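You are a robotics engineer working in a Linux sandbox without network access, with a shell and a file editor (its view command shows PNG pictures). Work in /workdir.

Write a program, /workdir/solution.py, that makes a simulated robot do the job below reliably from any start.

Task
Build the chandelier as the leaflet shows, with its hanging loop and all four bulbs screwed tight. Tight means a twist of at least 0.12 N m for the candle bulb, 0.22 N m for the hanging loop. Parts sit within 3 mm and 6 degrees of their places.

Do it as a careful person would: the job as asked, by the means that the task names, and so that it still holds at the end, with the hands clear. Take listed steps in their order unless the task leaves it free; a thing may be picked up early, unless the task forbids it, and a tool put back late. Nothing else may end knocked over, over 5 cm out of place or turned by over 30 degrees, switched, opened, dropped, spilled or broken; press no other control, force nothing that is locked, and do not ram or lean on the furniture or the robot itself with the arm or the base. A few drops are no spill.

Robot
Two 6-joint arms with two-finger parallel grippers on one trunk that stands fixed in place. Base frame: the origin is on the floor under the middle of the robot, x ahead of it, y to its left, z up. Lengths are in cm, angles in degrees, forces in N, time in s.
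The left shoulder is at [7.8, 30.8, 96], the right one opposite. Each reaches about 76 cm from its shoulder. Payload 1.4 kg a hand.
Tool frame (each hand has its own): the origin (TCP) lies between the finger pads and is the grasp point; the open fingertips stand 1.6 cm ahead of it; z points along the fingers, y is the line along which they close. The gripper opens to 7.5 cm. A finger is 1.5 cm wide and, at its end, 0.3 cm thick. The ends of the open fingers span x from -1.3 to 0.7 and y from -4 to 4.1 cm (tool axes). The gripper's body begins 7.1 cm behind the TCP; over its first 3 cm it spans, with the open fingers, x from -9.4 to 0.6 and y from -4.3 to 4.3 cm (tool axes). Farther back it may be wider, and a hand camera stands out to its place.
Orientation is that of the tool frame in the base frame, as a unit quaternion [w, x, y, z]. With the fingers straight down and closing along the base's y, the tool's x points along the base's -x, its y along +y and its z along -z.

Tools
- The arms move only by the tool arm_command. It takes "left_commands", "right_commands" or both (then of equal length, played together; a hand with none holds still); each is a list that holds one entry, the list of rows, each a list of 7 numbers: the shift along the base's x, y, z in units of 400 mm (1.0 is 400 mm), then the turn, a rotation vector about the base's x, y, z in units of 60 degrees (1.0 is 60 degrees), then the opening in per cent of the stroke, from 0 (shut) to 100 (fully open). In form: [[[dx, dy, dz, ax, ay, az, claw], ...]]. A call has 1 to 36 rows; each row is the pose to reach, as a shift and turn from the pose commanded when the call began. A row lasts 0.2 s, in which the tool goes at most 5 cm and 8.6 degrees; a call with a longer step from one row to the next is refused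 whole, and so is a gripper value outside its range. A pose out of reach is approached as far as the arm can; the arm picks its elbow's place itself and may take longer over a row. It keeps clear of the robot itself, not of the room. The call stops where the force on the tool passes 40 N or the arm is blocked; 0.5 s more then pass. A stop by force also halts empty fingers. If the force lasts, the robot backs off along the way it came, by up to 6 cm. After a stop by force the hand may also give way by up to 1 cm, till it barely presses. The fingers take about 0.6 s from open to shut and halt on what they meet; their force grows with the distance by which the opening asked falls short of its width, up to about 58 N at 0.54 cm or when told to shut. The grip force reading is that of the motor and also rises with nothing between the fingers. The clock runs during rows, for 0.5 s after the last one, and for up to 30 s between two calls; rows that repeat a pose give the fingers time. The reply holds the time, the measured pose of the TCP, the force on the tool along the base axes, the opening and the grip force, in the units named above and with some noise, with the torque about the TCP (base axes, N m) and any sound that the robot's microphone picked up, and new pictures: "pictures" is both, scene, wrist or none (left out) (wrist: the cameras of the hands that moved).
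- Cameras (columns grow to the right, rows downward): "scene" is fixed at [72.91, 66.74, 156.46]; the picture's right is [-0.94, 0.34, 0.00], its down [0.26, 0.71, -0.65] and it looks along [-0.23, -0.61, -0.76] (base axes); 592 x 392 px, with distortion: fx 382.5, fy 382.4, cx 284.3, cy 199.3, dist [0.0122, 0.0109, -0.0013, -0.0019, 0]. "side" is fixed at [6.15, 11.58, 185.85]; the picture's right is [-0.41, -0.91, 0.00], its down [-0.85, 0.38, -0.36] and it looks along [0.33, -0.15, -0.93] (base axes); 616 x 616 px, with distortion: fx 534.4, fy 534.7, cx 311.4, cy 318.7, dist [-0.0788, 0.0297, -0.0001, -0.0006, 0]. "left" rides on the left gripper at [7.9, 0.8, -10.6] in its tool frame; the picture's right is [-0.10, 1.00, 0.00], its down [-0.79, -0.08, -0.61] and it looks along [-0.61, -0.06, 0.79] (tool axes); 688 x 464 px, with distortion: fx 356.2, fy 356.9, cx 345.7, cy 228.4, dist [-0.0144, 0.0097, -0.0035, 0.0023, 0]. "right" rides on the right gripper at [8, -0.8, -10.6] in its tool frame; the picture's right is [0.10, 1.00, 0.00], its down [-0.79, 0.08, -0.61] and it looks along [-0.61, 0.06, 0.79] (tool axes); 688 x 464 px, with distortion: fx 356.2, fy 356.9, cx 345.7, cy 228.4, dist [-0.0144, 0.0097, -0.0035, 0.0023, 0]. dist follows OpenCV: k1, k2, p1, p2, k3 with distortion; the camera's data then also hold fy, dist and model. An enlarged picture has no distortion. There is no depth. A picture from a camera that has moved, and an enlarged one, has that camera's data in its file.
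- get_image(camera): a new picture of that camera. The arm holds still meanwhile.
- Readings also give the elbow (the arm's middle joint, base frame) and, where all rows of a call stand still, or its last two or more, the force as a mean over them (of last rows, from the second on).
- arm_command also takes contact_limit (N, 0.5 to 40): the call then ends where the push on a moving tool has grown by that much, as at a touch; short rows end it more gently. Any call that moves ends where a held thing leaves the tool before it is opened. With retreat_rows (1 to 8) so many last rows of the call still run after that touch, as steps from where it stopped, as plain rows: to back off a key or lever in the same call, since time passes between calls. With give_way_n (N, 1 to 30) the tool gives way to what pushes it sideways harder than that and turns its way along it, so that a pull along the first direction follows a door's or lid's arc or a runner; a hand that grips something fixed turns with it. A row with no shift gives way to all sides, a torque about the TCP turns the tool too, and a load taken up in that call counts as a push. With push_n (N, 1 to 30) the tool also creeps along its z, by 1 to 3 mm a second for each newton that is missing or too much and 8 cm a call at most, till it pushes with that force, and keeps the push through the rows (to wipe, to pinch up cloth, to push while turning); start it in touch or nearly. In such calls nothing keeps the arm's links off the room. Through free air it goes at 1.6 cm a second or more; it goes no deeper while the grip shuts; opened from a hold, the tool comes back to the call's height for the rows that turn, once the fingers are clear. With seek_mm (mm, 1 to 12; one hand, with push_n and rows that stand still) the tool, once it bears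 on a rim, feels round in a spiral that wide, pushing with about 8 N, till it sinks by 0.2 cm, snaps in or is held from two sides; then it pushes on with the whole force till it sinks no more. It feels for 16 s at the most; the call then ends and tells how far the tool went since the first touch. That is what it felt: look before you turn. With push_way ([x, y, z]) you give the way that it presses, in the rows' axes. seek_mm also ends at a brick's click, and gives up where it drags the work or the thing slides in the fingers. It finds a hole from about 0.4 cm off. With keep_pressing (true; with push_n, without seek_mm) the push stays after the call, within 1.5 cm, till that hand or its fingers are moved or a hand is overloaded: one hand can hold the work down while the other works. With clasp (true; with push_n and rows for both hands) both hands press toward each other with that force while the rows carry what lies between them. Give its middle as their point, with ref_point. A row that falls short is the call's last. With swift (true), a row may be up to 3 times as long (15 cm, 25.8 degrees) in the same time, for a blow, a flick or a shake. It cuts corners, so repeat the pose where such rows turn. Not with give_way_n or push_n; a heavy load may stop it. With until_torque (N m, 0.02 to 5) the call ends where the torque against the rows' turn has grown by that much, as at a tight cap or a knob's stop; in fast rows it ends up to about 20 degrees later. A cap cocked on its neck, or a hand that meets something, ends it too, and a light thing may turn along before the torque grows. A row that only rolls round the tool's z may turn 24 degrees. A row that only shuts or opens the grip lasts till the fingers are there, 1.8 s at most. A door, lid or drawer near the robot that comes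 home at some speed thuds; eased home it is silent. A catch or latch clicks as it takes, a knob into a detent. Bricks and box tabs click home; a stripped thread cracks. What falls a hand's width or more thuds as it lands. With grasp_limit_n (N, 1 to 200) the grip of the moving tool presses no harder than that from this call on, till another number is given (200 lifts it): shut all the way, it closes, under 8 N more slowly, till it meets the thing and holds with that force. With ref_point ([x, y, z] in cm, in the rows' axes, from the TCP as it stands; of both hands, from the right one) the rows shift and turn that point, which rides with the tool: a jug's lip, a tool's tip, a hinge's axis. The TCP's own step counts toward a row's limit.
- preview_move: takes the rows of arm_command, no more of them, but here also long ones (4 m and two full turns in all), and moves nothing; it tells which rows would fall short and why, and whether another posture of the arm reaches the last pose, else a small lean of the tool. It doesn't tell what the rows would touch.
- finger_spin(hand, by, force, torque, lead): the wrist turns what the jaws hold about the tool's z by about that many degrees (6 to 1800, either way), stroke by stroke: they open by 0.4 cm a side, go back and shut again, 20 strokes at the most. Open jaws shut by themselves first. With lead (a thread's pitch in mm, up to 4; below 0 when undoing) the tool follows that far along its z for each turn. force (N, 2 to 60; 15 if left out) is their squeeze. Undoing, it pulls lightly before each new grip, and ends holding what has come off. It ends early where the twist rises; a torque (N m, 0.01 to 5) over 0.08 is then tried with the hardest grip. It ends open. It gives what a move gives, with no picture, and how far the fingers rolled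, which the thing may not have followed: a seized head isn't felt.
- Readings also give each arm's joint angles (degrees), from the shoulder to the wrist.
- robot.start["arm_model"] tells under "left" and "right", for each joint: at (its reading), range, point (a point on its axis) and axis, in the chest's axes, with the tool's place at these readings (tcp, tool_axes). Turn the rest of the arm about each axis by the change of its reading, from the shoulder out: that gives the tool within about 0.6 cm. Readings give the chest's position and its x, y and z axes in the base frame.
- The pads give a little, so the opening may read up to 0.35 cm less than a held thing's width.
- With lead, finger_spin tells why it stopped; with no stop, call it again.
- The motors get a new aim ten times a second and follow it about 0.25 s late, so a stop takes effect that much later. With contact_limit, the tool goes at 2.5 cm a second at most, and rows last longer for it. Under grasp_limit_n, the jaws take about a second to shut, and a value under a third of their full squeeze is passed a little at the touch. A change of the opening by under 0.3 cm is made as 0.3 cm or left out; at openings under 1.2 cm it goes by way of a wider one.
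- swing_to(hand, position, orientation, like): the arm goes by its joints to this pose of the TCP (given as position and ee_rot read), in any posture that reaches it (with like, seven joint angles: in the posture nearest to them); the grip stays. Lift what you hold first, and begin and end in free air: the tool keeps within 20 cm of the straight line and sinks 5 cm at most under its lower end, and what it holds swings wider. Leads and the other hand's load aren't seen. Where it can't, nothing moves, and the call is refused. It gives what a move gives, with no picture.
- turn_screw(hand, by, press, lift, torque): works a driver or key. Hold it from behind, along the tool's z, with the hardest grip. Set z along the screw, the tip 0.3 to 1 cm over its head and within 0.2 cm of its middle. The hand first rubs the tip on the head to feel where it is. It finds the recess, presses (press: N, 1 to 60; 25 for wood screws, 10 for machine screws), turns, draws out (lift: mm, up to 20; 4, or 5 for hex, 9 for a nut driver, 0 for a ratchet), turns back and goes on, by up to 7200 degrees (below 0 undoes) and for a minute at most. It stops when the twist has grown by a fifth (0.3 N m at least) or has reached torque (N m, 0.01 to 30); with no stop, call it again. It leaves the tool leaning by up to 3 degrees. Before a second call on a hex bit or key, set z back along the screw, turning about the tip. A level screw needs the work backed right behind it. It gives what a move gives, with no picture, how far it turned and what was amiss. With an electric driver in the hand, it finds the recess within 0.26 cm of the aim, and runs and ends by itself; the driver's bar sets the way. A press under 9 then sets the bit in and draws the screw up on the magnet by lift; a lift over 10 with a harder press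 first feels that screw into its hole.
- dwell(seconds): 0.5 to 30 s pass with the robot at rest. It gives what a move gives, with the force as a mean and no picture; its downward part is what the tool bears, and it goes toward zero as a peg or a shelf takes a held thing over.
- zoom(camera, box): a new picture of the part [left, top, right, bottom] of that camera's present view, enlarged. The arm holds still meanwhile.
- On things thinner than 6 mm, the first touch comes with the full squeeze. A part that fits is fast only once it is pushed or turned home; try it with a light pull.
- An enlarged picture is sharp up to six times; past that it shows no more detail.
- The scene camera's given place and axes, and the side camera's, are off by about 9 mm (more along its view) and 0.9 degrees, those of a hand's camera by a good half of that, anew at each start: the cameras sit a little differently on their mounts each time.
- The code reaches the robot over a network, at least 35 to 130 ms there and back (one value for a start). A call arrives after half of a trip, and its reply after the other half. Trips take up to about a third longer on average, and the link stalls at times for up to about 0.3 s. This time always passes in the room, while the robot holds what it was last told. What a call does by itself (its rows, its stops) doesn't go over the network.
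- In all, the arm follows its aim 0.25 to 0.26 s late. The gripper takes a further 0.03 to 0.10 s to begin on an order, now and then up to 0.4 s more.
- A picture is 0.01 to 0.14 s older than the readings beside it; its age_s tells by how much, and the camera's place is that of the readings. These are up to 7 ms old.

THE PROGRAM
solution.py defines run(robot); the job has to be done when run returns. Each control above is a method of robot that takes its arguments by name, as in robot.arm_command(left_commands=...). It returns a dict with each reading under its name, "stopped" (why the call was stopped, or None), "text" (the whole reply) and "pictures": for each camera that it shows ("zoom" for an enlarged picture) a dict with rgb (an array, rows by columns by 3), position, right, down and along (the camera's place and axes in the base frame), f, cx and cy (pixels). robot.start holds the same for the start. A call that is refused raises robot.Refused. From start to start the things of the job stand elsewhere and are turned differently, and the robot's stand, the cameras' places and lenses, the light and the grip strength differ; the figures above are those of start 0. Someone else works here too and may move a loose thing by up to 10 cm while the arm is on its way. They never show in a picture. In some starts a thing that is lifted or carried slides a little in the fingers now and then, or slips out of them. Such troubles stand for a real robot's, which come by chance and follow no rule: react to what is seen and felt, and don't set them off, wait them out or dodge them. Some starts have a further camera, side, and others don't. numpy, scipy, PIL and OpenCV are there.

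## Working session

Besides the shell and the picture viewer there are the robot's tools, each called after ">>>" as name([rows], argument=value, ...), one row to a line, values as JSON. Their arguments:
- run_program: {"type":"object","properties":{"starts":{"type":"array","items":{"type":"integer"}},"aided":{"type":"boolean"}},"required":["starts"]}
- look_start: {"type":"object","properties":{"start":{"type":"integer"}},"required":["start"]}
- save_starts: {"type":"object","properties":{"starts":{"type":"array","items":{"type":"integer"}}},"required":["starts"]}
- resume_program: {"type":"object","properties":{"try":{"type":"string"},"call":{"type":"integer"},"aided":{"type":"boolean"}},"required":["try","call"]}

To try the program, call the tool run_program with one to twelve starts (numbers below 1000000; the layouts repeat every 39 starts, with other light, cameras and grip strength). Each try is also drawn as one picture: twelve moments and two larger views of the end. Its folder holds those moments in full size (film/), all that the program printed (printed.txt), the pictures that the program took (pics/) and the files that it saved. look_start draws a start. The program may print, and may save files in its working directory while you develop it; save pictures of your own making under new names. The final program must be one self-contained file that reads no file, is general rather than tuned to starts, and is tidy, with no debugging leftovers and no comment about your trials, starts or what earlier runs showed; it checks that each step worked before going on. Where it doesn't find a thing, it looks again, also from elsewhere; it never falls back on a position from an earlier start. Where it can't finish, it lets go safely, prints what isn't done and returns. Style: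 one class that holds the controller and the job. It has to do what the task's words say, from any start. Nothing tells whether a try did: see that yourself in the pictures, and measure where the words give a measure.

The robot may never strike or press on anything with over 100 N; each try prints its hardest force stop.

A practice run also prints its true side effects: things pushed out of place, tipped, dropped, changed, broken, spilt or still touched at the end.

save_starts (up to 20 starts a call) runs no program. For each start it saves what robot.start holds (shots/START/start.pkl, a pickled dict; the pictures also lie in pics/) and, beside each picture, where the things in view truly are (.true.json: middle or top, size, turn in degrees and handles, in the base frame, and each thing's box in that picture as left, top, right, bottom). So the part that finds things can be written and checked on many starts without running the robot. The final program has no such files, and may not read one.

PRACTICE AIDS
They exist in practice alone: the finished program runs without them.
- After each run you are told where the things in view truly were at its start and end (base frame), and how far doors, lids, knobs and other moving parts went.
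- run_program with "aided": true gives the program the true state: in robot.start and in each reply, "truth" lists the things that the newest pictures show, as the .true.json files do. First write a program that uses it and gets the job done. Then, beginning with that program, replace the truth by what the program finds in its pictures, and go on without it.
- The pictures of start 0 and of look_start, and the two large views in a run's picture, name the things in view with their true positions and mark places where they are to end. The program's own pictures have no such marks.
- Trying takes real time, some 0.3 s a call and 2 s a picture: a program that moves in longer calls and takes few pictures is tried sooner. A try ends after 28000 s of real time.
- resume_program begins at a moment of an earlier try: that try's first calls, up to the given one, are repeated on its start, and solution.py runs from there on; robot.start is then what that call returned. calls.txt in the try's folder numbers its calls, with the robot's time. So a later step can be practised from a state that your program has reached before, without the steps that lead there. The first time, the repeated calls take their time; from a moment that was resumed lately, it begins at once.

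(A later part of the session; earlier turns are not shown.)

>>> run_program(starts=[39,40,42,4,44,48,10,12,14,15,17,18])

```text
start 39: the program ran to its end; ended at 1652 s after 855 calls; force stops 0; side effects: lamp bulb0 is still touched; picture: runs/027_start39/film.png
truly, at the start (base frame, cm): chandelier hub middle [36.3, -8.4, 83.2], turned 24.0 degrees; chandelier arm middle [33.5, 20.9, 80.7], turned 90.0 degrees; candle cup middle [61.3, 13.6, 74.8], turned -15.0 degrees; candle sleeve middle [68.5, -33.2, 76.6], turned -89.0 degrees; chandelier arm middle [38.7, 20.9, 80.7], turned 90.0 degrees; candle cup middle [48.0, 45.9, 74.8], turned 95.0 degrees; candle sleeve middle [51.6, -29.0, 76.6], turned -50.0 degrees; chandelier arm middle [43.9, 20.9, 80.7], turned 90.0 degrees; candle cup middle [66.3, -0.5, 74.8], turned 49.0 degrees; candle sleeve middle [36.9, -58.6, 76.6], turned -65.0 degrees; chandelier arm middle [49.1, 20.9, 80.7], turned 90.0 degrees; candle cup middle [43.8, 4.5, 74.8], turned -42.0 degrees; candle sleeve middle [58.5, -37.4, 76.6], turned 82.0 degrees; hub cover middle [36.7, -43.9, 75.5], turned -35.0 degrees; oak column middle [36.8, -19.1, 77.9], turned 99.0 degrees; brass collar middle [60.1, -22.1, 74.8], turned 79.0 degrees
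truly, at the end (base frame, cm): chandelier hub middle [37.8, -0.2, 83.2], turned 43.0 degrees; chandelier arm middle [32.5, 5.6, 80.1], turned 132.0 degrees; candle cup middle [46.4, -9.1, 80.4], turned 29.0 degrees; candle sleeve middle [29.3, 9.0, 83.4], turned -9.0 degrees; chandelier arm middle [43.6, 5.3, 80.1], turned 43.0 degrees; candle cup middle [46.9, 8.5, 80.5], turned 48.0 degrees; candle sleeve middle [46.4, -9.1, 83.4], turned 23.0 degrees; chandelier arm middle [43.3, -5.9, 80.1], turned -47.0 degrees; candle cup middle [28.5, -8.5, 80.5], turned 2.0 degrees; candle sleeve middle [28.6, -8.6, 83.4], turned -103.0 degrees; chandelier arm middle [32.0, -5.5, 80.1], turned -139.0 degrees; candle cup middle [29.3, 9.1, 80.4], turned 119.0 degrees; candle sleeve middle [46.9, 8.5, 83.4], turned 85.0 degrees; hub cover middle [37.8, -0.1, 80.3], turned -45.0 degrees; oak column middle [37.8, -0.2, 85.7], turned 51.0 degrees; brass collar middle [37.8, -0.2, 90.4], turned 122.0 degrees
Setback: the candle bulb does not go onto its seat.
Setback: the right arm cannot reach its aim.
Setback: the right arm cannot reach its aim.
Setback: the right arm cannot reach its aim.
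Traceback (most recent call last):
  File "solution.py", line 2152, in persist
    self.recover()
    ~~~~~~~~~~~~^^
  File "solution.py", line 2279, in _rec
    if s.setbacks>3: raise RuntimeError('dev abort')
                     ^^^^^^^^^^^^^^^^^^^^^^^^^^^^^^^
RuntimeError: dev abort
calls 855 cpu 144 MB 363 seated 19

start 40: the program ran to its end; ended at 598 s after 289 calls; force stops 0; side effects: none; picture: runs/027_start40/film.png
truly, at the start (base frame, cm): chandelier hub middle [54.4, -9.4, 83.2], turned -101.0 degrees; chandelier arm middle [28.5, 15.9, 80.7], turned 90.0 degrees; candle cup middle [54.7, 31.1, 74.8], turned -171.0 degrees; candle sleeve middle [29.8, -55.7, 76.6], turned -170.0 degrees; chandelier arm middle [33.7, 15.9, 80.7], turned 90.0 degrees; candle cup middle [59.1, 16.2, 74.8], turned 155.0 degrees; candle sleeve middle [59.7, -37.0, 76.6], turned -90.0 degrees; chandelier arm middle [38.9, 15.9, 80.7], turned 90.0 degrees; candle cup middle [32.5, 1.1, 74.8], turned 5.0 degrees; candle sleeve middle [44.9, -41.2, 76.6], turned -92.0 degrees; chandelier arm middle [44.1, 15.9, 80.7], turned 90.0 degrees; candle cup middle [52.7, -30.3, 74.8], turned 142.0 degrees; candle sleeve middle [53.6, -40.7, 76.6], turned -1.0 degrees; hub cover middle [43.1, -58.9, 75.5], turned -23.0 degrees; oak column middle [26.6, -44.6, 77.9], turned 87.0 degrees; brass collar middle [73.0, -37.7, 74.8], turned 78.0 degrees
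truly, at the end (base frame, cm): chandelier hub middle [33.7, -6.0, 83.2], turned -134.0 degrees; chandelier arm middle [28.0, -0.5, 80.1], turned 136.0 degrees; candle cup middle [54.7, 31.1, 74.8], turned -171.0 degrees; candle sleeve middle [29.8, -55.7, 76.6], turned -170.0 degrees; chandelier arm middle [39.3, -0.3, 80.1], turned 46.0 degrees; candle cup middle [59.1, 16.2, 74.8], turned 155.0 degrees; candle sleeve middle [59.7, -37.0, 76.6], turned -90.0 degrees; chandelier arm middle [28.2, -11.6, 80.1], turned -134.0 degrees; candle cup middle [42.1, 33.3, 74.8], turned 109.0 degrees; candle sleeve middle [44.9, -41.2, 76.6], turned -92.0 degrees; chandelier arm middle [39.5, -11.4, 80.1], turned -44.0 degrees; candle cup middle [52.7, -30.3, 74.8], turned 142.0 degrees; candle sleeve middle [53.6, -40.7, 76.6], turned -1.0 degrees; hub cover middle [33.7, -6.0, 80.3], turned -128.0 degrees; oak column middle [33.7, -6.0, 85.7], turned -128.0 degrees; brass collar middle [72.9, -38.2, 74.8], turned 80.0 degrees
Setback: the left arm was stopped: stopped in row 5 (left hand): the held thing left the tool; the commanded pose is now the measured one.
Setback: the fingers have missed the brass collar.
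Setback: the right arm cannot reach its aim.
Setback: no hand can move the brass collar.
Setback: no hand can move the brass collar.
Traceback (most recent call last):
  File "solution.py", line 2152, in persist
    self.recover()
    ~~~~~~~~~~~~^^
  File "solution.py", line 2279, in _rec
    if s.setbacks>3: raise RuntimeError('dev abort')
                     ^^^^^^^^^^^^^^^^^^^^^^^^^^^^^^^
RuntimeError: dev abort
calls 289 cpu 81 MB 364 seated 6

start 42: the program ran to its end; ended at 2102 s after 1080 calls; force stops 0; side effects: lamp bulb0 on the floor; picture: runs/027_start42/film.png
truly, at the start (base frame, cm): chandelier hub middle [42.7, 12.9, 83.2], turned -88.0 degrees; chandelier arm middle [28.5, 30.9, 80.7], turned 90.0 degrees; candle cup middle [56.4, 48.6, 74.8], turned 124.0 degrees; candle sleeve middle [53.1, 11.4, 76.6], turned 108.0 degrees; chandelier arm middle [33.7, 30.9, 80.7], turned 90.0 degrees; candle cup middle [60.2, 22.4, 74.8], turned -75.0 degrees; candle sleeve middle [48.8, -9.8, 76.6], turned 23.0 degrees; chandelier arm middle [38.9, 30.9, 80.7], turned 90.0 degrees; candle cup middle [34.7, 43.1, 74.8], turned -78.0 degrees; candle sleeve middle [54.9, -24.1, 76.6], turned 6.0 degrees; chandelier arm middle [44.1, 30.9, 80.7], turned 90.0 degrees; candle cup middle [27.4, 17.4, 74.8], turned -17.0 degrees; candle sleeve middle [41.4, -18.2, 76.6], turned 2.0 degrees; hub cover middle [29.6, -39.4, 75.5], turned -4.0 degrees; oak column middle [50.2, 2.9, 77.9], turned 117.0 degrees; brass collar middle [58.5, 7.7, 74.8], turned 165.0 degrees
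truly, at the end (base frame, cm): chandelier hub middle [32.6, 2.6, 83.2], turned -43.0 degrees; chandelier arm middle [38.3, -2.9, 80.1], turned -44.0 degrees; candle cup middle [23.4, 10.9, 80.5], turned -97.0 degrees; candle sleeve middle [41.1, 11.7, 83.4], turned 124.0 degrees; chandelier arm middle [38.0, 8.3, 80.1], turned 46.0 degrees; candle cup middle [24.1, -6.6, 80.5], turned -147.0 degrees; candle sleeve middle [24.0, -6.6, 83.4], turned -2.0 degrees; chandelier arm middle [27.2, -3.3, 80.1], turned -133.0 degrees; candle cup middle [41.1, 11.7, 80.4], turned 178.0 degrees; candle sleeve middle [41.6, -6.0, 83.4], turned 100.0 degrees; chandelier arm middle [26.8, 7.9, 80.1], turned 138.0 degrees; candle cup middle [41.5, -6.0, 80.5], turned -1.0 degrees; candle sleeve middle [23.4, 10.9, 83.4], turned -46.0 degrees; hub cover middle [32.6, 2.6, 80.3], turned 161.0 degrees; oak column middle [32.6, 2.7, 85.7], turned 161.0 degrees; brass collar middle [32.6, 2.7, 90.4], turned 164.0 degrees
Setback: the candle bulb does not show on its thread.
Setback: the candle bulb has fallen off its seat.
Setback: the seat of the candle bulb is not where it was.
Setback: the candle bulb does not go onto its seat.
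Setback: the candle bulb does not go onto its seat.
Setback: no hand can move the candle bulb.
Setback: no hand can move the candle bulb.
Setback: no hand can move the candle bulb.
Setback: no hand can move the candle bulb.
Traceback (most recent call last):
  File "solution.py", line 2152, in persist
    self.recover()
    ~~~~~~~~~~~~^^
  File "solution.py", line 2279, in _rec
    if s.setbacks>3: raise RuntimeError('dev abort')
                     ^^^^^^^^^^^^^^^^^^^^^^^^^^^^^^^
RuntimeError: dev abort
calls 1080 cpu 182 MB 363 seated 19

start 4: the program ran to its end; ended at 2040 s after 1085 calls; force stops 0; side effects: none; picture: runs/027_start4/film.png
truly, at the start (base frame, cm): chandelier hub middle [56.2, -1.4, 83.2], turned -27.0 degrees; chandelier arm middle [28.5, 20.9, 80.7], turned 90.0 degrees; candle cup middle [44.5, 41.3, 74.8], turned -164.0 degrees; candle sleeve middle [38.3, 4.8, 76.6], turned -49.0 degrees; chandelier arm middle [33.7, 20.9, 80.7], turned 90.0 degrees; candle cup middle [28.0, 1.6, 74.8], turned 34.0 degrees; candle sleeve middle [50.6, -12.4, 76.6], turned 5.0 degrees; chandelier arm middle [38.9, 20.9, 80.7], turned 90.0 degrees; candle cup middle [61.0, 28.2, 74.8], turned -159.0 degrees; candle sleeve middle [67.0, -22.5, 76.6], turned -131.0 degrees; chandelier arm middle [44.1, 20.9, 80.7], turned 90.0 degrees; candle cup middle [56.7, 12.8, 74.8], turned 17.0 degrees; candle sleeve middle [44.9, -31.3, 76.6], turned -165.0 degrees; hub cover middle [35.6, -43.6, 75.5], turned 73.0 degrees; oak column middle [25.4, -18.4, 77.9], turned -18.0 degrees; brass collar middle [61.1, -16.8, 74.8], turned 80.0 degrees
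truly, at the end (base frame, cm): chandelier hub middle [32.9, -2.0, 83.2], turned -46.0 degrees; chandelier arm middle [38.6, 3.5, 80.1], turned 44.0 degrees; candle cup middle [24.4, 7.0, 80.4], turned 164.0 degrees; candle sleeve middle [24.4, 7.0, 83.4], turned 56.0 degrees; chandelier arm middle [27.4, -7.6, 80.1], turned -134.0 degrees; candle cup middle [41.8, 6.7, 80.5], turned -25.0 degrees; candle sleeve middle [41.5, -10.9, 83.4], turned 94.0 degrees; chandelier arm middle [38.4, -7.7, 80.1], turned -46.0 degrees; candle cup middle [24.2, -10.8, 80.4], turned 157.0 degrees; candle sleeve middle [41.9, 6.7, 83.4], turned -24.0 degrees; chandelier arm middle [27.4, 3.7, 80.1], turned 134.0 degrees; candle cup middle [41.5, -10.9, 80.4], turned -2.0 degrees; candle sleeve middle [24.1, -10.8, 83.4], turned -144.0 degrees; hub cover middle [32.9, -2.0, 80.3], turned 118.0 degrees; oak column middle [32.9, -1.9, 85.7], turned -63.0 degrees; brass collar middle [32.9, -2.0, 90.4], turned 125.0 degrees
Setback: the candle bulb does not go onto its seat.
The chandelier is built.
calls 1085 cpu 178 MB 363 seated 20

start 44: the program ran to its end; ended at 1869 s after 960 calls; force stops 0; side effects: lamp bulb0 is still touched; picture: runs/027_start44/film.png
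truly, at the start (base frame, cm): chandelier hub middle [45.5, -2.3, 83.2], turned 6.0 degrees; chandelier arm middle [33.5, 20.9, 80.7], turned 90.0 degrees; candle cup middle [58.6, 23.1, 74.8], turned 56.0 degrees; candle sleeve middle [42.8, -12.3, 76.6], turned -1.0 degrees; chandelier arm middle [38.7, 20.9, 80.7], turned 90.0 degrees; candle cup middle [60.3, 37.2, 74.8], turned 126.0 degrees; candle sleeve middle [65.4, -14.8, 76.6], turned -112.0 degrees; chandelier arm middle [43.9, 20.9, 80.7], turned 90.0 degrees; candle cup middle [65.9, -2.6, 74.8], turned 160.0 degrees; candle sleeve middle [55.2, -53.6, 76.6], turned 81.0 degrees; chandelier arm middle [49.1, 20.9, 80.7], turned 90.0 degrees; candle cup middle [63.9, 8.6, 74.8], turned -3.0 degrees; candle sleeve middle [52.3, -48.9, 76.6], turned -176.0 degrees; hub cover middle [34.3, -50.7, 75.5], turned 80.0 degrees; oak column middle [48.7, -16.7, 77.9], turned 93.0 degrees; brass collar middle [56.8, -9.8, 74.8], turned 127.0 degrees
truly, at the end (base frame, cm): chandelier hub middle [37.4, 0.1, 83.2], turned 45.0 degrees; chandelier arm middle [31.8, 5.7, 80.1], turned 134.0 degrees; candle cup middle [46.1, 9.1, 80.5], turned 33.0 degrees; candle sleeve middle [28.7, 9.0, 83.4], turned 58.0 degrees; chandelier arm middle [31.7, -5.4, 80.1], turned -137.0 degrees; candle cup middle [28.8, 9.0, 80.5], turned 63.0 degrees; candle sleeve middle [46.1, 9.0, 83.4], turned -55.0 degrees; chandelier arm middle [42.9, 5.7, 80.1], turned 46.0 degrees; candle cup middle [46.0, -9.0, 80.5], turned 174.0 degrees; candle sleeve middle [45.9, -8.9, 83.4], turned 133.0 degrees; chandelier arm middle [42.9, -5.7, 80.1], turned -47.0 degrees; candle cup middle [28.3, -8.5, 80.5], turned -8.0 degrees; candle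 sleeve middle [28.3, -8.5, 83.4], turned -69.0 degrees; hub cover middle [37.4, 0.1, 80.3], turned 122.0 degrees; oak column middle [37.4, 0.0, 85.7], turned -176.0 degrees; brass collar middle [37.4, 0.0, 90.4], turned 142.0 degrees
Setback: the right arm was stopped: stopped in row 5 (right hand): the held thing left the tool; the commanded pose is now the measured one.
Setback: the candle bulb does not go onto its seat.
Setback: the right arm was stopped: stopped in row 7 (right hand): the held thing left the tool; the commanded pose is now the measured one.
Setback: the seat of the candle bulb is not where it was.
Setback: the seat of the candle bulb is not where it was.
Setback: the seat of the candle bulb is not where it was.
Setback: the seat of the candle bulb is not where it was.
Traceback (most recent call last):
  File "solution.py", line 2152, in persist
    self.recover()
    ~~~~~~~~~~~~^^
  File "solution.py", line 2279, in _rec
    if s.setbacks>3: raise RuntimeError('dev abort')
                     ^^^^^^^^^^^^^^^^^^^^^^^^^^^^^^^
RuntimeError: dev abort
calls 960 cpu 214 MB 366 seated 19

start 48: the program ran to its end; ended at 1571 s after 856 calls; force stops 2, the hardest at 50 N; side effects: lamp bulb3 is still touched; picture: runs/027_start48/film.png
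truly, at the start (base frame, cm): chandelier hub middle [54.4, 14.4, 83.2], turned 172.0 degrees; chandelier arm middle [28.5, 30.9, 80.7], turned 90.0 degrees; candle cup middle [38.3, 52.5, 74.8], turned 78.0 degrees; candle sleeve middle [36.4, -3.4, 76.6], turned 88.0 degrees; chandelier arm middle [33.7, 30.9, 80.7], turned 90.0 degrees; candle cup middle [50.6, 54.1, 74.8], turned 69.0 degrees; candle sleeve middle [55.3, -26.2, 76.6], turned 94.0 degrees; chandelier arm middle [38.9, 30.9, 80.7], turned 90.0 degrees; candle cup middle [55.2, 3.1, 74.8], turned -177.0 degrees; candle sleeve middle [25.1, 8.1, 76.6], turned -77.0 degrees; chandelier arm middle [44.1, 30.9, 80.7], turned 90.0 degrees; candle cup middle [33.5, 6.1, 74.8], turned 97.0 degrees; candle sleeve middle [55.2, -11.1, 76.6], turned 149.0 degrees; hub cover middle [30.4, -38.2, 75.5], turned 64.0 degrees; oak column middle [31.6, -28.0, 77.9], turned -137.0 degrees; brass collar middle [44.9, -7.1, 74.8], turned -128.0 degrees
truly, at the end (base frame, cm): chandelier hub middle [35.9, 6.3, 83.2], turned -151.0 degrees; chandelier arm middle [32.1, 13.2, 80.1], turned 119.0 degrees; candle cup middle [29.9, 17.1, 80.5], turned 125.0 degrees; candle sleeve middle [29.9, 17.1, 83.4], turned -56.0 degrees; chandelier arm middle [42.8, 10.2, 80.1], turned 30.0 degrees; candle cup middle [25.1, 0.0, 80.4], turned -95.0 degrees; candle sleeve middle [25.1, 0.0, 83.4], turned -175.0 degrees; chandelier arm middle [29.0, 2.3, 80.1], turned -150.0 degrees; candle cup middle [46.8, 12.5, 80.5], turned -147.0 degrees; candle sleeve middle [46.9, 12.5, 83.4], turned -46.0 degrees; chandelier arm middle [39.7, -0.7, 80.1], turned -62.0 degrees; candle cup middle [41.8, -4.7, 80.4], turned 4.0 degrees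; candle sleeve middle [41.8, -4.7, 83.4], turned 147.0 degrees; hub cover middle [35.9, 6.2, 80.3], turned 61.0 degrees; oak column middle [35.9, 6.2, 85.7], turned 176.0 degrees; brass collar middle [35.9, 6.2, 90.4], turned 153.0 degrees
Setback: the candle bulb does not go onto its seat.
Setback: the right arm was stopped: stopped in row 7 (right hand): the force on the tool passed its limit at 50 N (the readings are from after the stop); the commanded pose is now the measured one.
Setback: the right arm was stopped: stopped in row 12 (right hand): the force on the tool passed its limit at 40 N (the readings are from after the stop); the commanded pose is now the measured one.
Setback: the seat of the candle bulb is not where it was.
Traceback (most recent call last):
  File "solution.py", line 2152, in persist
    self.recover()
    ~~~~~~~~~~~~^^
  File "solution.py", line 2279, in _rec
    if s.setbacks>3: raise RuntimeError('dev abort')
                     ^^^^^^^^^^^^^^^^^^^^^^^^^^^^^^^
RuntimeError: dev abort
calls 856 cpu 137 MB 363 seated 18

start 10: the program ran to its end; ended at 974 s after 495 calls; force stops 0; side effects: none; picture: runs/027_start10/film.png
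truly, at the start (base frame, cm): chandelier hub middle [53.2, 10.8, 83.2], turned 167.0 degrees; chandelier arm middle [28.5, 25.9, 80.7], turned 90.0 degrees; candle cup middle [50.6, 41.7, 74.8], turned -127.0 degrees; candle sleeve middle [32.7, -2.4, 76.6], turned 13.0 degrees; chandelier arm middle [33.7, 25.9, 80.7], turned 90.0 degrees; candle cup middle [74.2, 44.7, 74.8], turned -65.0 degrees; candle sleeve middle [31.1, 3.3, 76.6], turned 124.0 degrees; chandelier arm middle [38.9, 25.9, 80.7], turned 90.0 degrees; candle cup middle [43.4, -1.8, 74.8], turned -128.0 degrees; candle sleeve middle [47.1, -16.6, 76.6], turned -117.0 degrees; chandelier arm middle [44.1, 25.9, 80.7], turned 90.0 degrees; candle cup middle [64.2, 28.7, 74.8], turned -64.0 degrees; candle sleeve middle [55.7, -30.6, 76.6], turned 3.0 degrees; hub cover middle [32.0, -38.5, 75.5], turned -90.0 degrees; oak column middle [60.9, -39.1, 77.9], turned 34.0 degrees; brass collar middle [52.8, -18.5, 74.8], turned 92.0 degrees
truly, at the end (base frame, cm): chandelier hub middle [32.8, 1.9, 83.2], turned 135.0 degrees; chandelier arm middle [38.4, -3.7, 80.1], turned -45.0 degrees; candle cup middle [41.5, 10.8, 80.4], turned -142.0 degrees; candle sleeve middle [41.8, -40.0, 76.6], turned -76.0 degrees; chandelier arm middle [27.1, 7.5, 80.1], turned 135.0 degrees; candle cup middle [74.2, 44.7, 74.8], turned -65.0 degrees; candle sleeve middle [35.2, 43.6, 76.6], turned -146.0 degrees; chandelier arm middle [38.3, 7.5, 80.1], turned 45.0 degrees; candle cup middle [41.5, -7.0, 80.5], turned -7.0 degrees; candle sleeve middle [47.1, -16.6, 76.6], turned -117.0 degrees; chandelier arm middle [27.2, -3.7, 80.1], turned -135.0 degrees; candle cup middle [23.8, 10.8, 80.4], turned -123.0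 degrees; candle sleeve middle [55.7, -30.6, 76.6], turned 3.0 degrees; hub cover middle [32.7, 1.8, 80.3], turned -65.0 degrees; oak column middle [32.7, 1.9, 85.7], turned 110.0 degrees; brass collar middle [32.7, 1.9, 90.4], turned 154.0 degrees
Setback: no hand can move the candle cup.
Setback: no hand can move the candle cup.
Setback: no hand can move the candle cup.
Setback: no hand can move the candle cup.
Traceback (most recent call last):
  File "solution.py", line 2152, in persist
    self.recover()
    ~~~~~~~~~~~~^^
  File "solution.py", line 2279, in _rec
    if s.setbacks>3: raise RuntimeError('dev abort')
                     ^^^^^^^^^^^^^^^^^^^^^^^^^^^^^^^
RuntimeError: dev abort
calls 495 cpu 107 MB 363 seated 11

start 12: the program ran to its end; ended at 2322 s after 1272 calls; force stops 0; side effects: none; picture: runs/027_start12/film.png
truly, at the start (base frame, cm): chandelier hub middle [48.2, 1.7, 83.2], turned -24.0 degrees; chandelier arm middle [33.5, 30.9, 80.7], turned 90.0 degrees; candle cup middle [59.3, 48.7, 74.8], turned -76.0 degrees; candle sleeve middle [46.1, -23.6, 76.6], turned -6.0 degrees; chandelier arm middle [38.7, 30.9, 80.7], turned 90.0 degrees; candle cup middle [32.5, 44.1, 74.8], turned -110.0 degrees; candle sleeve middle [58.2, -13.7, 76.6], turned -178.0 degrees; chandelier arm middle [43.9, 30.9, 80.7], turned 90.0 degrees; candle cup middle [55.8, 23.1, 74.8], turned 180.0 degrees; candle sleeve middle [55.3, -40.5, 76.6], turned 132.0 degrees; chandelier arm middle [49.1, 30.9, 80.7], turned 90.0 degrees; candle cup middle [58.4, 32.1, 74.8], turned 69.0 degrees; candle sleeve middle [53.9, -29.0, 76.6], turned -53.0 degrees; hub cover middle [33.4, -4.6, 75.5], turned -100.0 degrees; oak column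 middle [59.3, -22.0, 77.9], turned -26.0 degrees; brass collar middle [40.8, -38.5, 74.8], turned 97.0 degrees
truly, at the end (base frame, cm): chandelier hub middle [38.2, 4.6, 83.2], turned -48.0 degrees; chandelier arm middle [32.9, 10.4, 80.1], turned 132.0 degrees; candle cup middle [46.4, -4.6, 80.5], turned -126.0 degrees; candle sleeve middle [29.9, 13.8, 83.4], turned -14.0 degrees; chandelier arm middle [32.3, -0.7, 80.1], turned -138.0 degrees; candle cup middle [29.8, 13.8, 80.4], turned -171.0 degrees; candle sleeve middle [46.5, -4.6, 83.4], turned 176.0 degrees; chandelier arm middle [43.5, -1.3, 80.1], turned -48.0 degrees; candle cup middle [28.9, -3.8, 80.5], turned 145.0 degrees; candle sleeve middle [47.6, 12.8, 83.4], turned 127.0 degrees; chandelier arm middle [44.1, 9.8, 80.1], turned 41.0 degrees; candle cup middle [47.7, 12.8, 80.4], turned 33.0 degrees; candle sleeve middle [29.0, -3.8, 83.4], turned 42.0 degrees; hub cover middle [38.1, 4.6, 80.3], turned -36.0 degrees; oak column middle [38.1, 4.6, 85.7], turned -2.0 degrees; brass collar middle [38.1, 4.6, 90.4], turned -145.0 degrees
Setback: the candle bulb does not go onto its seat.
Setback: the candle bulb has fallen off its seat.
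Setback: the candle bulb does not go onto its seat.
Setback: the candle bulb does not go onto its seat.
Setback: the candle bulb does not go onto its seat.
The chandelier is built.
calls 1272 cpu 202 MB 363 seated 20

start 14: the program ran to its end; ended at 979 s after 512 calls; force stops 0; side effects: none; picture: runs/027_start14/film.png
truly, at the start (base frame, cm): chandelier hub middle [41.3, 8.9, 83.2], turned -100.0 degrees; chandelier arm middle [23.5, 35.9, 80.7], turned 90.0 degrees; candle cup middle [35.7, 55.1, 74.8], turned 109.0 degrees; candle sleeve middle [41.4, 26.0, 76.6], turned 19.0 degrees; chandelier arm middle [28.7, 35.9, 80.7], turned 90.0 degrees; candle cup middle [55.3, 36.0, 74.8], turned 102.0 degrees; candle sleeve middle [42.5, -26.2, 76.6], turned -96.0 degrees; chandelier arm middle [33.9, 35.9, 80.7], turned 90.0 degrees; candle cup middle [22.4, 53.7, 74.8], turned 86.0 degrees; candle sleeve middle [35.9, -7.8, 76.6], turned 37.0 degrees; chandelier arm middle [39.1, 35.9, 80.7], turned 90.0 degrees; candle cup middle [42.7, 20.0, 74.8], turned 94.0 degrees; candle sleeve middle [24.8, -23.1, 76.6], turned 40.0 degrees; hub cover middle [36.4, -35.8, 75.5], turned 0.0 degrees; oak column middle [43.1, -3.9, 77.9], turned -57.0 degrees; brass collar middle [56.9, 7.4, 74.8], turned 89.0 degrees
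truly, at the end (base frame, cm): chandelier hub middle [34.0, 10.6, 83.2], turned -88.0 degrees; chandelier arm middle [33.8, 18.5, 80.1], turned 92.0 degrees; candle cup middle [21.6, 10.1, 80.5], turned 126.0 degrees; candle sleeve middle [21.6, 10.0, 83.4], turned -10.0 degrees; chandelier arm middle [34.3, 2.7, 80.1], turned -88.0 degrees; candle cup middle [34.4, -1.8, 80.4], turned -2.0 degrees; candle sleeve middle [42.5, -26.2, 76.6], turned -96.0 degrees; chandelier arm middle [42.0, 10.9, 80.1], turned 2.0 degrees; candle cup middle [33.6, 23.1, 80.4], turned 13.0 degrees; candle sleeve middle [33.6, 23.1, 83.4], turned 67.0 degrees; chandelier arm middle [26.1, 10.3, 80.1], turned -178.0 degrees; candle cup middle [46.4, 11.0, 80.5], turned 111.0 degrees; candle sleeve middle [34.4, -1.9, 83.4], turned 146.0 degrees; hub cover middle [34.1, 10.6, 80.3], turned 17.0 degrees; oak column middle [34.0, 10.6, 85.7], turned -26.0 degrees; brass collar middle [34.0, 10.6, 90.4], turned 118.0 degrees
Setback: the candle sleeve is not where it was.
Setback: no hand can move the candle sleeve.
Setback: no hand can move the candle sleeve.
Setback: no hand can move the candle sleeve.
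Traceback (most recent call last):
  File "solution.py", line 2152, in persist
    self.recover()
    ~~~~~~~~~~~~^^
  File "solution.py", line 2279, in _rec
    if s.setbacks>3: raise RuntimeError('dev abort')
                     ^^^^^^^^^^^^^^^^^^^^^^^^^^^^^^^
RuntimeError: dev abort
calls 512 cpu 120 MB 362 seated 15

start 15: the program ran to its end; ended at 1630 s after 850 calls; force stops 0; side effects: none; picture: runs/027_start15/film.png
truly, at the start (base frame, cm): chandelier hub middle [39.6, -10.6, 83.2], turned -120.0 degrees; chandelier arm middle [28.5, 15.9, 80.7], turned 90.0 degrees; candle cup middle [61.5, 26.6, 74.8], turned -123.0 degrees; candle sleeve middle [53.3, -6.6, 76.6], turned 127.0 degrees; chandelier arm middle [33.7, 15.9, 80.7], turned 90.0 degrees; candle cup middle [49.2, 31.4, 74.8], turned -9.0 degrees; candle sleeve middle [64.0, -35.1, 76.6], turned -138.0 degrees; chandelier arm middle [38.9, 15.9, 80.7], turned 90.0 degrees; candle cup middle [57.2, 12.6, 74.8], turned 178.0 degrees; candle sleeve middle [27.2, -18.6, 76.6], turned 139.0 degrees; chandelier arm middle [44.1, 15.9, 80.7], turned 90.0 degrees; candle cup middle [52.4, 2.9, 74.8], turned -53.0 degrees; candle sleeve middle [32.2, -44.9, 76.6], turned -132.0 degrees; hub cover middle [42.9, -64.3, 75.5], turned -180.0 degrees; oak column middle [59.0, -42.7, 77.9], turned 23.0 degrees; brass collar middle [64.2, -3.0, 74.8], turned 57.0 degrees
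truly, at the end (base frame, cm): chandelier hub middle [32.4, -4.9, 83.2], turned -137.0 degrees; chandelier arm middle [27.2, 1.0, 80.1], turned 131.0 degrees; candle cup middle [41.0, -13.9, 80.5], turned 176.0 degrees; candle sleeve middle [24.3, 4.4, 83.4], turned 138.0 degrees; chandelier arm middle [26.6, -10.2, 80.1], turned -138.0 degrees; candle cup middle [24.3, 4.6, 80.4], turned -75.0 degrees; candle sleeve middle [41.6, 3.6, 83.4], turned -143.0 degrees; chandelier arm middle [37.9, -10.6, 80.1], turned -47.0 degrees; candle cup middle [41.6, 3.6, 80.5], turned 145.0 degrees; candle sleeve middle [23.3, -13.2, 83.4], turned 114.0 degrees; chandelier arm middle [38.3, 0.5, 80.1], turned 43.0 degrees; candle cup middle [23.1, -13.3, 80.4], turned -43.0 degrees; candle sleeve middle [40.9, -13.9, 83.4], turned -15.0 degrees; hub cover middle [32.4, -4.9, 80.3], turned -90.0 degrees; oak column middle [32.4, -4.9, 85.7], turned 66.0 degrees; brass collar middle [32.4, -4.9, 90.4], turned 85.0 degrees
Setback: the left arm was stopped: stopped in row 6 (left hand): the held thing left the tool; the commanded pose is now the measured one.
Setback: the left arm was stopped: stopped in row 5 (left hand): the held thing left the tool; the commanded pose is now the measured one.
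The chandelier is built.
calls 850 cpu 108 MB 363 seated 20

start 17: the program ran to its end; ended at 1658 s after 850 calls; force stops 0; side effects: none; picture: runs/027_start17/film.png
truly, at the start (base frame, cm): chandelier hub middle [33.5, 7.7, 83.2], turned -25.0 degrees; chandelier arm middle [33.5, 25.9, 80.7], turned 90.0 degrees; candle cup middle [44.9, 44.8, 74.8], turned 71.0 degrees; candle sleeve middle [30.5, -3.4, 76.6], turned -33.0 degrees; chandelier arm middle [38.7, 25.9, 80.7], turned 90.0 degrees; candle cup middle [57.3, 12.7, 74.8], turned -122.0 degrees; candle sleeve middle [34.9, -12.3, 76.6], turned -14.0 degrees; chandelier arm middle [43.9, 25.9, 80.7], turned 90.0 degrees; candle cup middle [69.4, 18.7, 74.8], turned -20.0 degrees; candle sleeve middle [59.9, -23.4, 76.6], turned -41.0 degrees; chandelier arm middle [49.1, 25.9, 80.7], turned 90.0 degrees; candle cup middle [47.4, 11.0, 74.8], turned -42.0 degrees; candle sleeve middle [30.0, -36.7, 76.6], turned -81.0 degrees; hub cover middle [67.0, -40.5, 75.5], turned 34.0 degrees; oak column middle [41.9, -9.6, 77.9], turned 131.0 degrees; brass collar middle [35.6, -40.3, 74.8], turned -148.0 degrees
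truly, at the end (base frame, cm): chandelier hub middle [37.6, 2.0, 83.2], turned -45.0 degrees; chandelier arm middle [31.9, 7.5, 80.1], turned 136.0 degrees; candle cup middle [46.5, 10.8, 80.5], turned 24.0 degrees; candle sleeve middle [46.2, -6.9, 83.4], turned 42.0 degrees; chandelier arm middle [31.9, -3.5, 80.1], turned -137.0 degrees; candle cup middle [46.2, -6.9, 80.4], turned -170.0 degrees; candle sleeve middle [28.8, 10.7, 83.4], turned -116.0 degrees; chandelier arm middle [43.2, 7.5, 80.1], turned 44.0 degrees; candle cup middle [28.6, -6.6, 80.4], turned -52.0 degrees; candle sleeve middle [46.6, 10.6, 83.4], turned 5.0 degrees; chandelier arm middle [43.1, -3.7, 80.1], turned -46.0 degrees; candle cup middle [28.7, 10.8, 80.5], turned 108.0 degrees; candle sleeve middle [28.5, -6.7, 83.4], turned -65.0 degrees; hub cover middle [37.5, 2.0, 80.3], turned 139.0 degrees; oak column middle [37.5, 1.9, 85.7], turned -178.0 degrees; brass collar middle [37.5, 1.9, 90.4], turned -89.0 degrees
Setback: the candle bulb has moved.
Setback: the candle bulb has moved.
The chandelier is built.
calls 850 cpu 117 MB 363 seated 20

start 18: the program ran to its end; ended at 1847 s after 943 calls; force stops 0; side effects: none; picture: runs/027_start18/film.png
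truly, at the start (base frame, cm): chandelier hub middle [46.4, 3.3, 83.2], turned -47.0 degrees; chandelier arm middle [23.5, 25.9, 80.7], turned 90.0 degrees; candle cup middle [54.4, 28.2, 74.8], turned -59.0 degrees; candle sleeve middle [54.2, -40.0, 76.6], turned -90.0 degrees; chandelier arm middle [28.7, 25.9, 80.7], turned 90.0 degrees; candle cup middle [53.4, 40.5, 74.8], turned 33.0 degrees; candle sleeve middle [41.7, -26.8, 76.6], turned 31.0 degrees; chandelier arm middle [33.9, 25.9, 80.7], turned 90.0 degrees; candle cup middle [40.2, 45.3, 74.8], turned -3.0 degrees; candle sleeve middle [34.9, -6.8, 76.6], turned 108.0 degrees; chandelier arm middle [39.1, 25.9, 80.7], turned 90.0 degrees; candle cup middle [31.7, 2.5, 74.8], turned 173.0 degrees; candle sleeve middle [42.0, -43.0, 76.6], turned 105.0 degrees; hub cover middle [30.9, -40.9, 75.5], turned 92.0 degrees; oak column middle [46.3, -7.8, 77.9], turned -178.0 degrees; brass collar middle [55.9, -32.4, 74.8], turned -171.0 degrees
truly, at the end (base frame, cm): chandelier hub middle [32.1, 4.0, 83.2], turned -44.0 degrees; chandelier arm middle [26.6, 9.6, 80.1], turned 133.0 degrees; candle cup middle [40.8, 12.9, 80.4], turned -149.0 degrees; candle sleeve middle [40.7, -5.0, 83.4], turned -34.0 degrees; chandelier arm middle [37.7, -1.7, 80.1], turned -47.0 degrees; candle cup middle [40.7, -5.1, 80.4], turned 17.0 degrees; candle sleeve middle [40.8, 12.9, 83.4], turned 45.0 degrees; chandelier arm middle [37.6, 9.7, 80.1], turned 46.0 degrees; candle cup middle [23.4, -5.0, 80.5], turned -121.0 degrees; candle sleeve middle [23.6, 12.9, 83.4], turned -120.0 degrees; chandelier arm middle [26.6, -1.7, 80.1], turned -134.0 degrees; candle cup middle [23.5, 12.9, 80.5], turned -65.0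 degrees; candle sleeve middle [23.3, -5.0, 83.4], turned 160.0 degrees; hub cover middle [32.2, 4.0, 80.3], turned 153.0 degrees; oak column middle [32.1, 4.0, 85.7], turned -66.0 degrees; brass collar middle [32.1, 3.9, 90.4], turned -157.0 degrees
Setback: the seat of the candle bulb is not where it was.
Setback: the right arm was stopped: stopped in row 1 (right hand): the held thing left the tool; the commanded pose is now the measured one.
Setback: the right arm was stopped: stopped in row 6 (right hand): the held thing left the tool; the commanded pose is now the measured one.
The chandelier is built.
calls 943 cpu 140 MB 369 seated 20
```

```bash
cd /workdir; ls runs/027_start15/film | head -20; cat runs/027_start15/printed.txt | tail -5; cd dev; cat st.py; python st.py 027 bulb | tail -40
```

```text
00_0s.png
01_45s.png
02_121s.png
03_181s.png
04_256s.png
05_408s.png
06_562s.png
07_858s.png
08_1003s.png
09_1174s.png
10_1449s.png
11_1630s.png
Setback: the left arm was stopped: stopped in row 6 (left hand): the held thing left the tool; the commanded pose is now the measured one.
Setback: the left arm was stopped: stopped in row 5 (left hand): the held thing left the tool; the commanded pose is now the measured one.
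The chandelier is built.
calls 850 cpu 108 MB 363 seated 20
import sys,glob,re,collections
tot=collections.defaultdict(lambda:[0,0])
for d in sorted(glob.glob(f'/workdir/runs/{sys.argv[1]}_*')):
    L=open(d+'/log.txt').read().split('\n');kind=None;out=[];cur=None
    for l in L:
        m=re.search(r'-> choose \{cost=\S+ item=(\w+)@.*hand=(\w).* tilt (\d+) yaw (\S+)>',l)
        if m: kind=m[1];out.append(f'\n  {l.split()[0]} {kind} {m[2]} t{m[3]} y{m[4]}:')
        w=l.split()
        if len(w)>2 and w[2]=='feel_in': cur=[];out.append(cur);tot[kind][0]+=1
        elif len(w)>2 and w[2]=='tip' and cur is not None: cur.append(re.findall(r'-?\d+\.\d*',l.split('tip')[1]))
        elif '-> feel_in <' in l: cur.append('OK');cur=None;tot[kind][1]+=1
        elif '-> inspect' in l: out.append(' h'+w[4])
    if len(sys.argv)>2:
        txt=''.join(o if isinstance(o,str) else ' ['+' '.join(x if isinstance(x,str) else ','.join(str(round(float(v)*100)) for v in x) for x in o[-2-('OK' in o):])+f'{"*"*(len(o)-2-("OK" in o))}]' for o in out)
        print(d.split('/')[-1]+''.join('\n'+t for t in txt.split('\n') if re.search(sys.argv[2],t)))
print({k:f'{v[1]}/{v[0]}' for k,v in tot.items()})
  650 bulb r t45 y0: [-34,21,31 1,5,-31] [6,-1,-11 -31,32,-25] [-40,19,15 18,-13,-45] [10,2,2 -32,29,-34] [-24,15,0 10,-8,-58 OK*] h0.90 h0.12
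  753 bulb r t75 y180: []
  772 bulb r t75 y180: [9,-16,-18 15,-9,-80 OK] h0.80 h0.08 h-0.14 h0.04
  870 bulb l t52 y15: [-28,-15,-12 5,0,-75 OK*] h0.60 h0.14
027_start39
  571 bulb r t45 y0: [-29,25,11 -1,4,-49 OK] h0.70 h0.17
  636 bulb l t45 y0: [-9,-8,-27 0,-12,-48 OK] h0.73 h-0.02
  701 bulb r t45 y0: [8,-18,-25 18,-18,-47 OK] h0.73 h-0.07
  792 bulb r t45 y0: [18,-26,17 13,-19,-44] [-28,28,19 -4,-4,-30] [-19,17,27 -19,13,-34] [19,-29,51 9,29,-27*] [-2,11,8 -340,-235,-618]
027_start4
  622 bulb r t52 y0: [0,-13,-12 -9,17,-36] [-27,32,25 -5,0,-37] [0,-13,-25 -1,10,-30] [-20,23,26 -7,12,-33] [-18,11,-28 -9,-3,-47 OK] h0.92 h0.13
  725 bulb r t60 y180: [28,1,23 -10,49,-1] [21,23,22 -7,54,-2**] [-10,20,16 74,23,-7*] [-22,1,-15 -28,-7,-64 OK] h0.90 h-0.06
  824 bulb r t52 y0: [7,-35,-21 7,-3,-41] [-17,19,-29 -17,18,-48 OK] h0.73 h0.01
  917 bulb r t45 y0: [8,-1,26 -18,-19,-37*] [6,-19,24 -7,-2,-36] [-16,17,18 30,-42,-31] [8,-18,22 -20,51,0] [5,-14,22 -32,56,-4]
  979 bulb r t45 y0: [12,-6,-7 -4,2,-36] [18,-20,-19 2,4,-44] [18,2,16 -28,34,-38] [1,22,25 -40,-1,-64 OK] h0.86 h0.07
027_start40
027_start42
  556 bulb r t45 y0: [-29,17,27 -6,3,-33] [16,-1,15 7,18,-37] [19,-30,-8 -3,15,-12**] [18,-54,-51 -15,-15,-92 OK**]
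  686 bulb r t60 y180: [26,-26,10 -72,40,-15] [10,-28,-5 -42,-6,-69 OK**] h0.77 h0.17
  769 bulb r t45 y0: [-38,29,4 -3,0,-51 OK] h0.70 h0.02
  835 bulb r t45 y15: []
  854 bulb r t45 y15: [16,-27,10 -21,6,-43] [1,-11,16 -27,-1,-39] [10,-2,12 -6,17,-44] [-27,28,23 -14,32,19] [-26,26,25 12,-1,-36]
  914 bulb r t45 y15: [15,-7,15 -28,42,-34] [-35,26,31 7,-16,-33] [10,-9,-18 -24,34,-30] [-30,3,19 -5,-4,-43] [-7,43,31 -12,34,27]
  974 bulb r t45 y15: [17,-19,12 -17,6,-44] [-9,26,25 25,-3,-34**] [-28,23,25 -16,46,11] [-26,17,27 -6,50,-10] [17,-23,11 -7,30,-49 OK] h0.84 h0.14
027_start44
  552 bulb l t45 y0: [-20,-34,9 25,14,-48 OK] h0.93 h0.09
  618 bulb r t45 y0: [-1,13,-22 -2,16,-42] [-10,16,-21 -7,19,-38] [-23,34,20 5,52,8] [-13,15,5 -3,9,-13] [-13,28,-25 2,-19,-40]
  679 bulb r t52 y0: [-18,26,9 -4,-8,-52 OK] h0.72 h-0.26 h-0.01
  775 bulb r t75 y165: [-7,-29,-44 -36,-3,-67 OK**] h0.63 h0.11
  861 bulb r t60 y180: [20,-10,19 -122,10,-134] [12,-26,31 -101,19,-126] []
  898 bulb r t45 y0: []
  917 bulb r t45 y15: []
  936 bulb r t60 y180: [12,-30,6 -57,47,-54*] []
027_start48
  593 bulb l t23 y90: [-19,-20,-5 6,-5,-63 OK] h0.77 h0.12
  659 bulb l t45 y0: [-24,-30,-1 40,39,-58] [3,16,16 -52,-59,-7] [11,36,-31 5,19,-53 OK] h0.87 h0.06
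  741 bulb r t45 y0: [-13,21,16 76,-66,-22] [-1,18,6 42,-36,-53] [15,-22,13 -46,42,-16] [-1,-11,3 -29,50,1**] [12,13,9 18,16,0*]
  814 bulb r t45 y0: [13,-8,-21 -19,45,-51] [9,-28,-6]
  847 bulb r t45 y0: []
{'arm': '59/62', 'cover': '12/12', 'column': '12/12', 'collar': '11/11', 'loop': '11/13', 'cup': '43/43', 'sleeve': '39/40', 'bulb': '33/131'}
```

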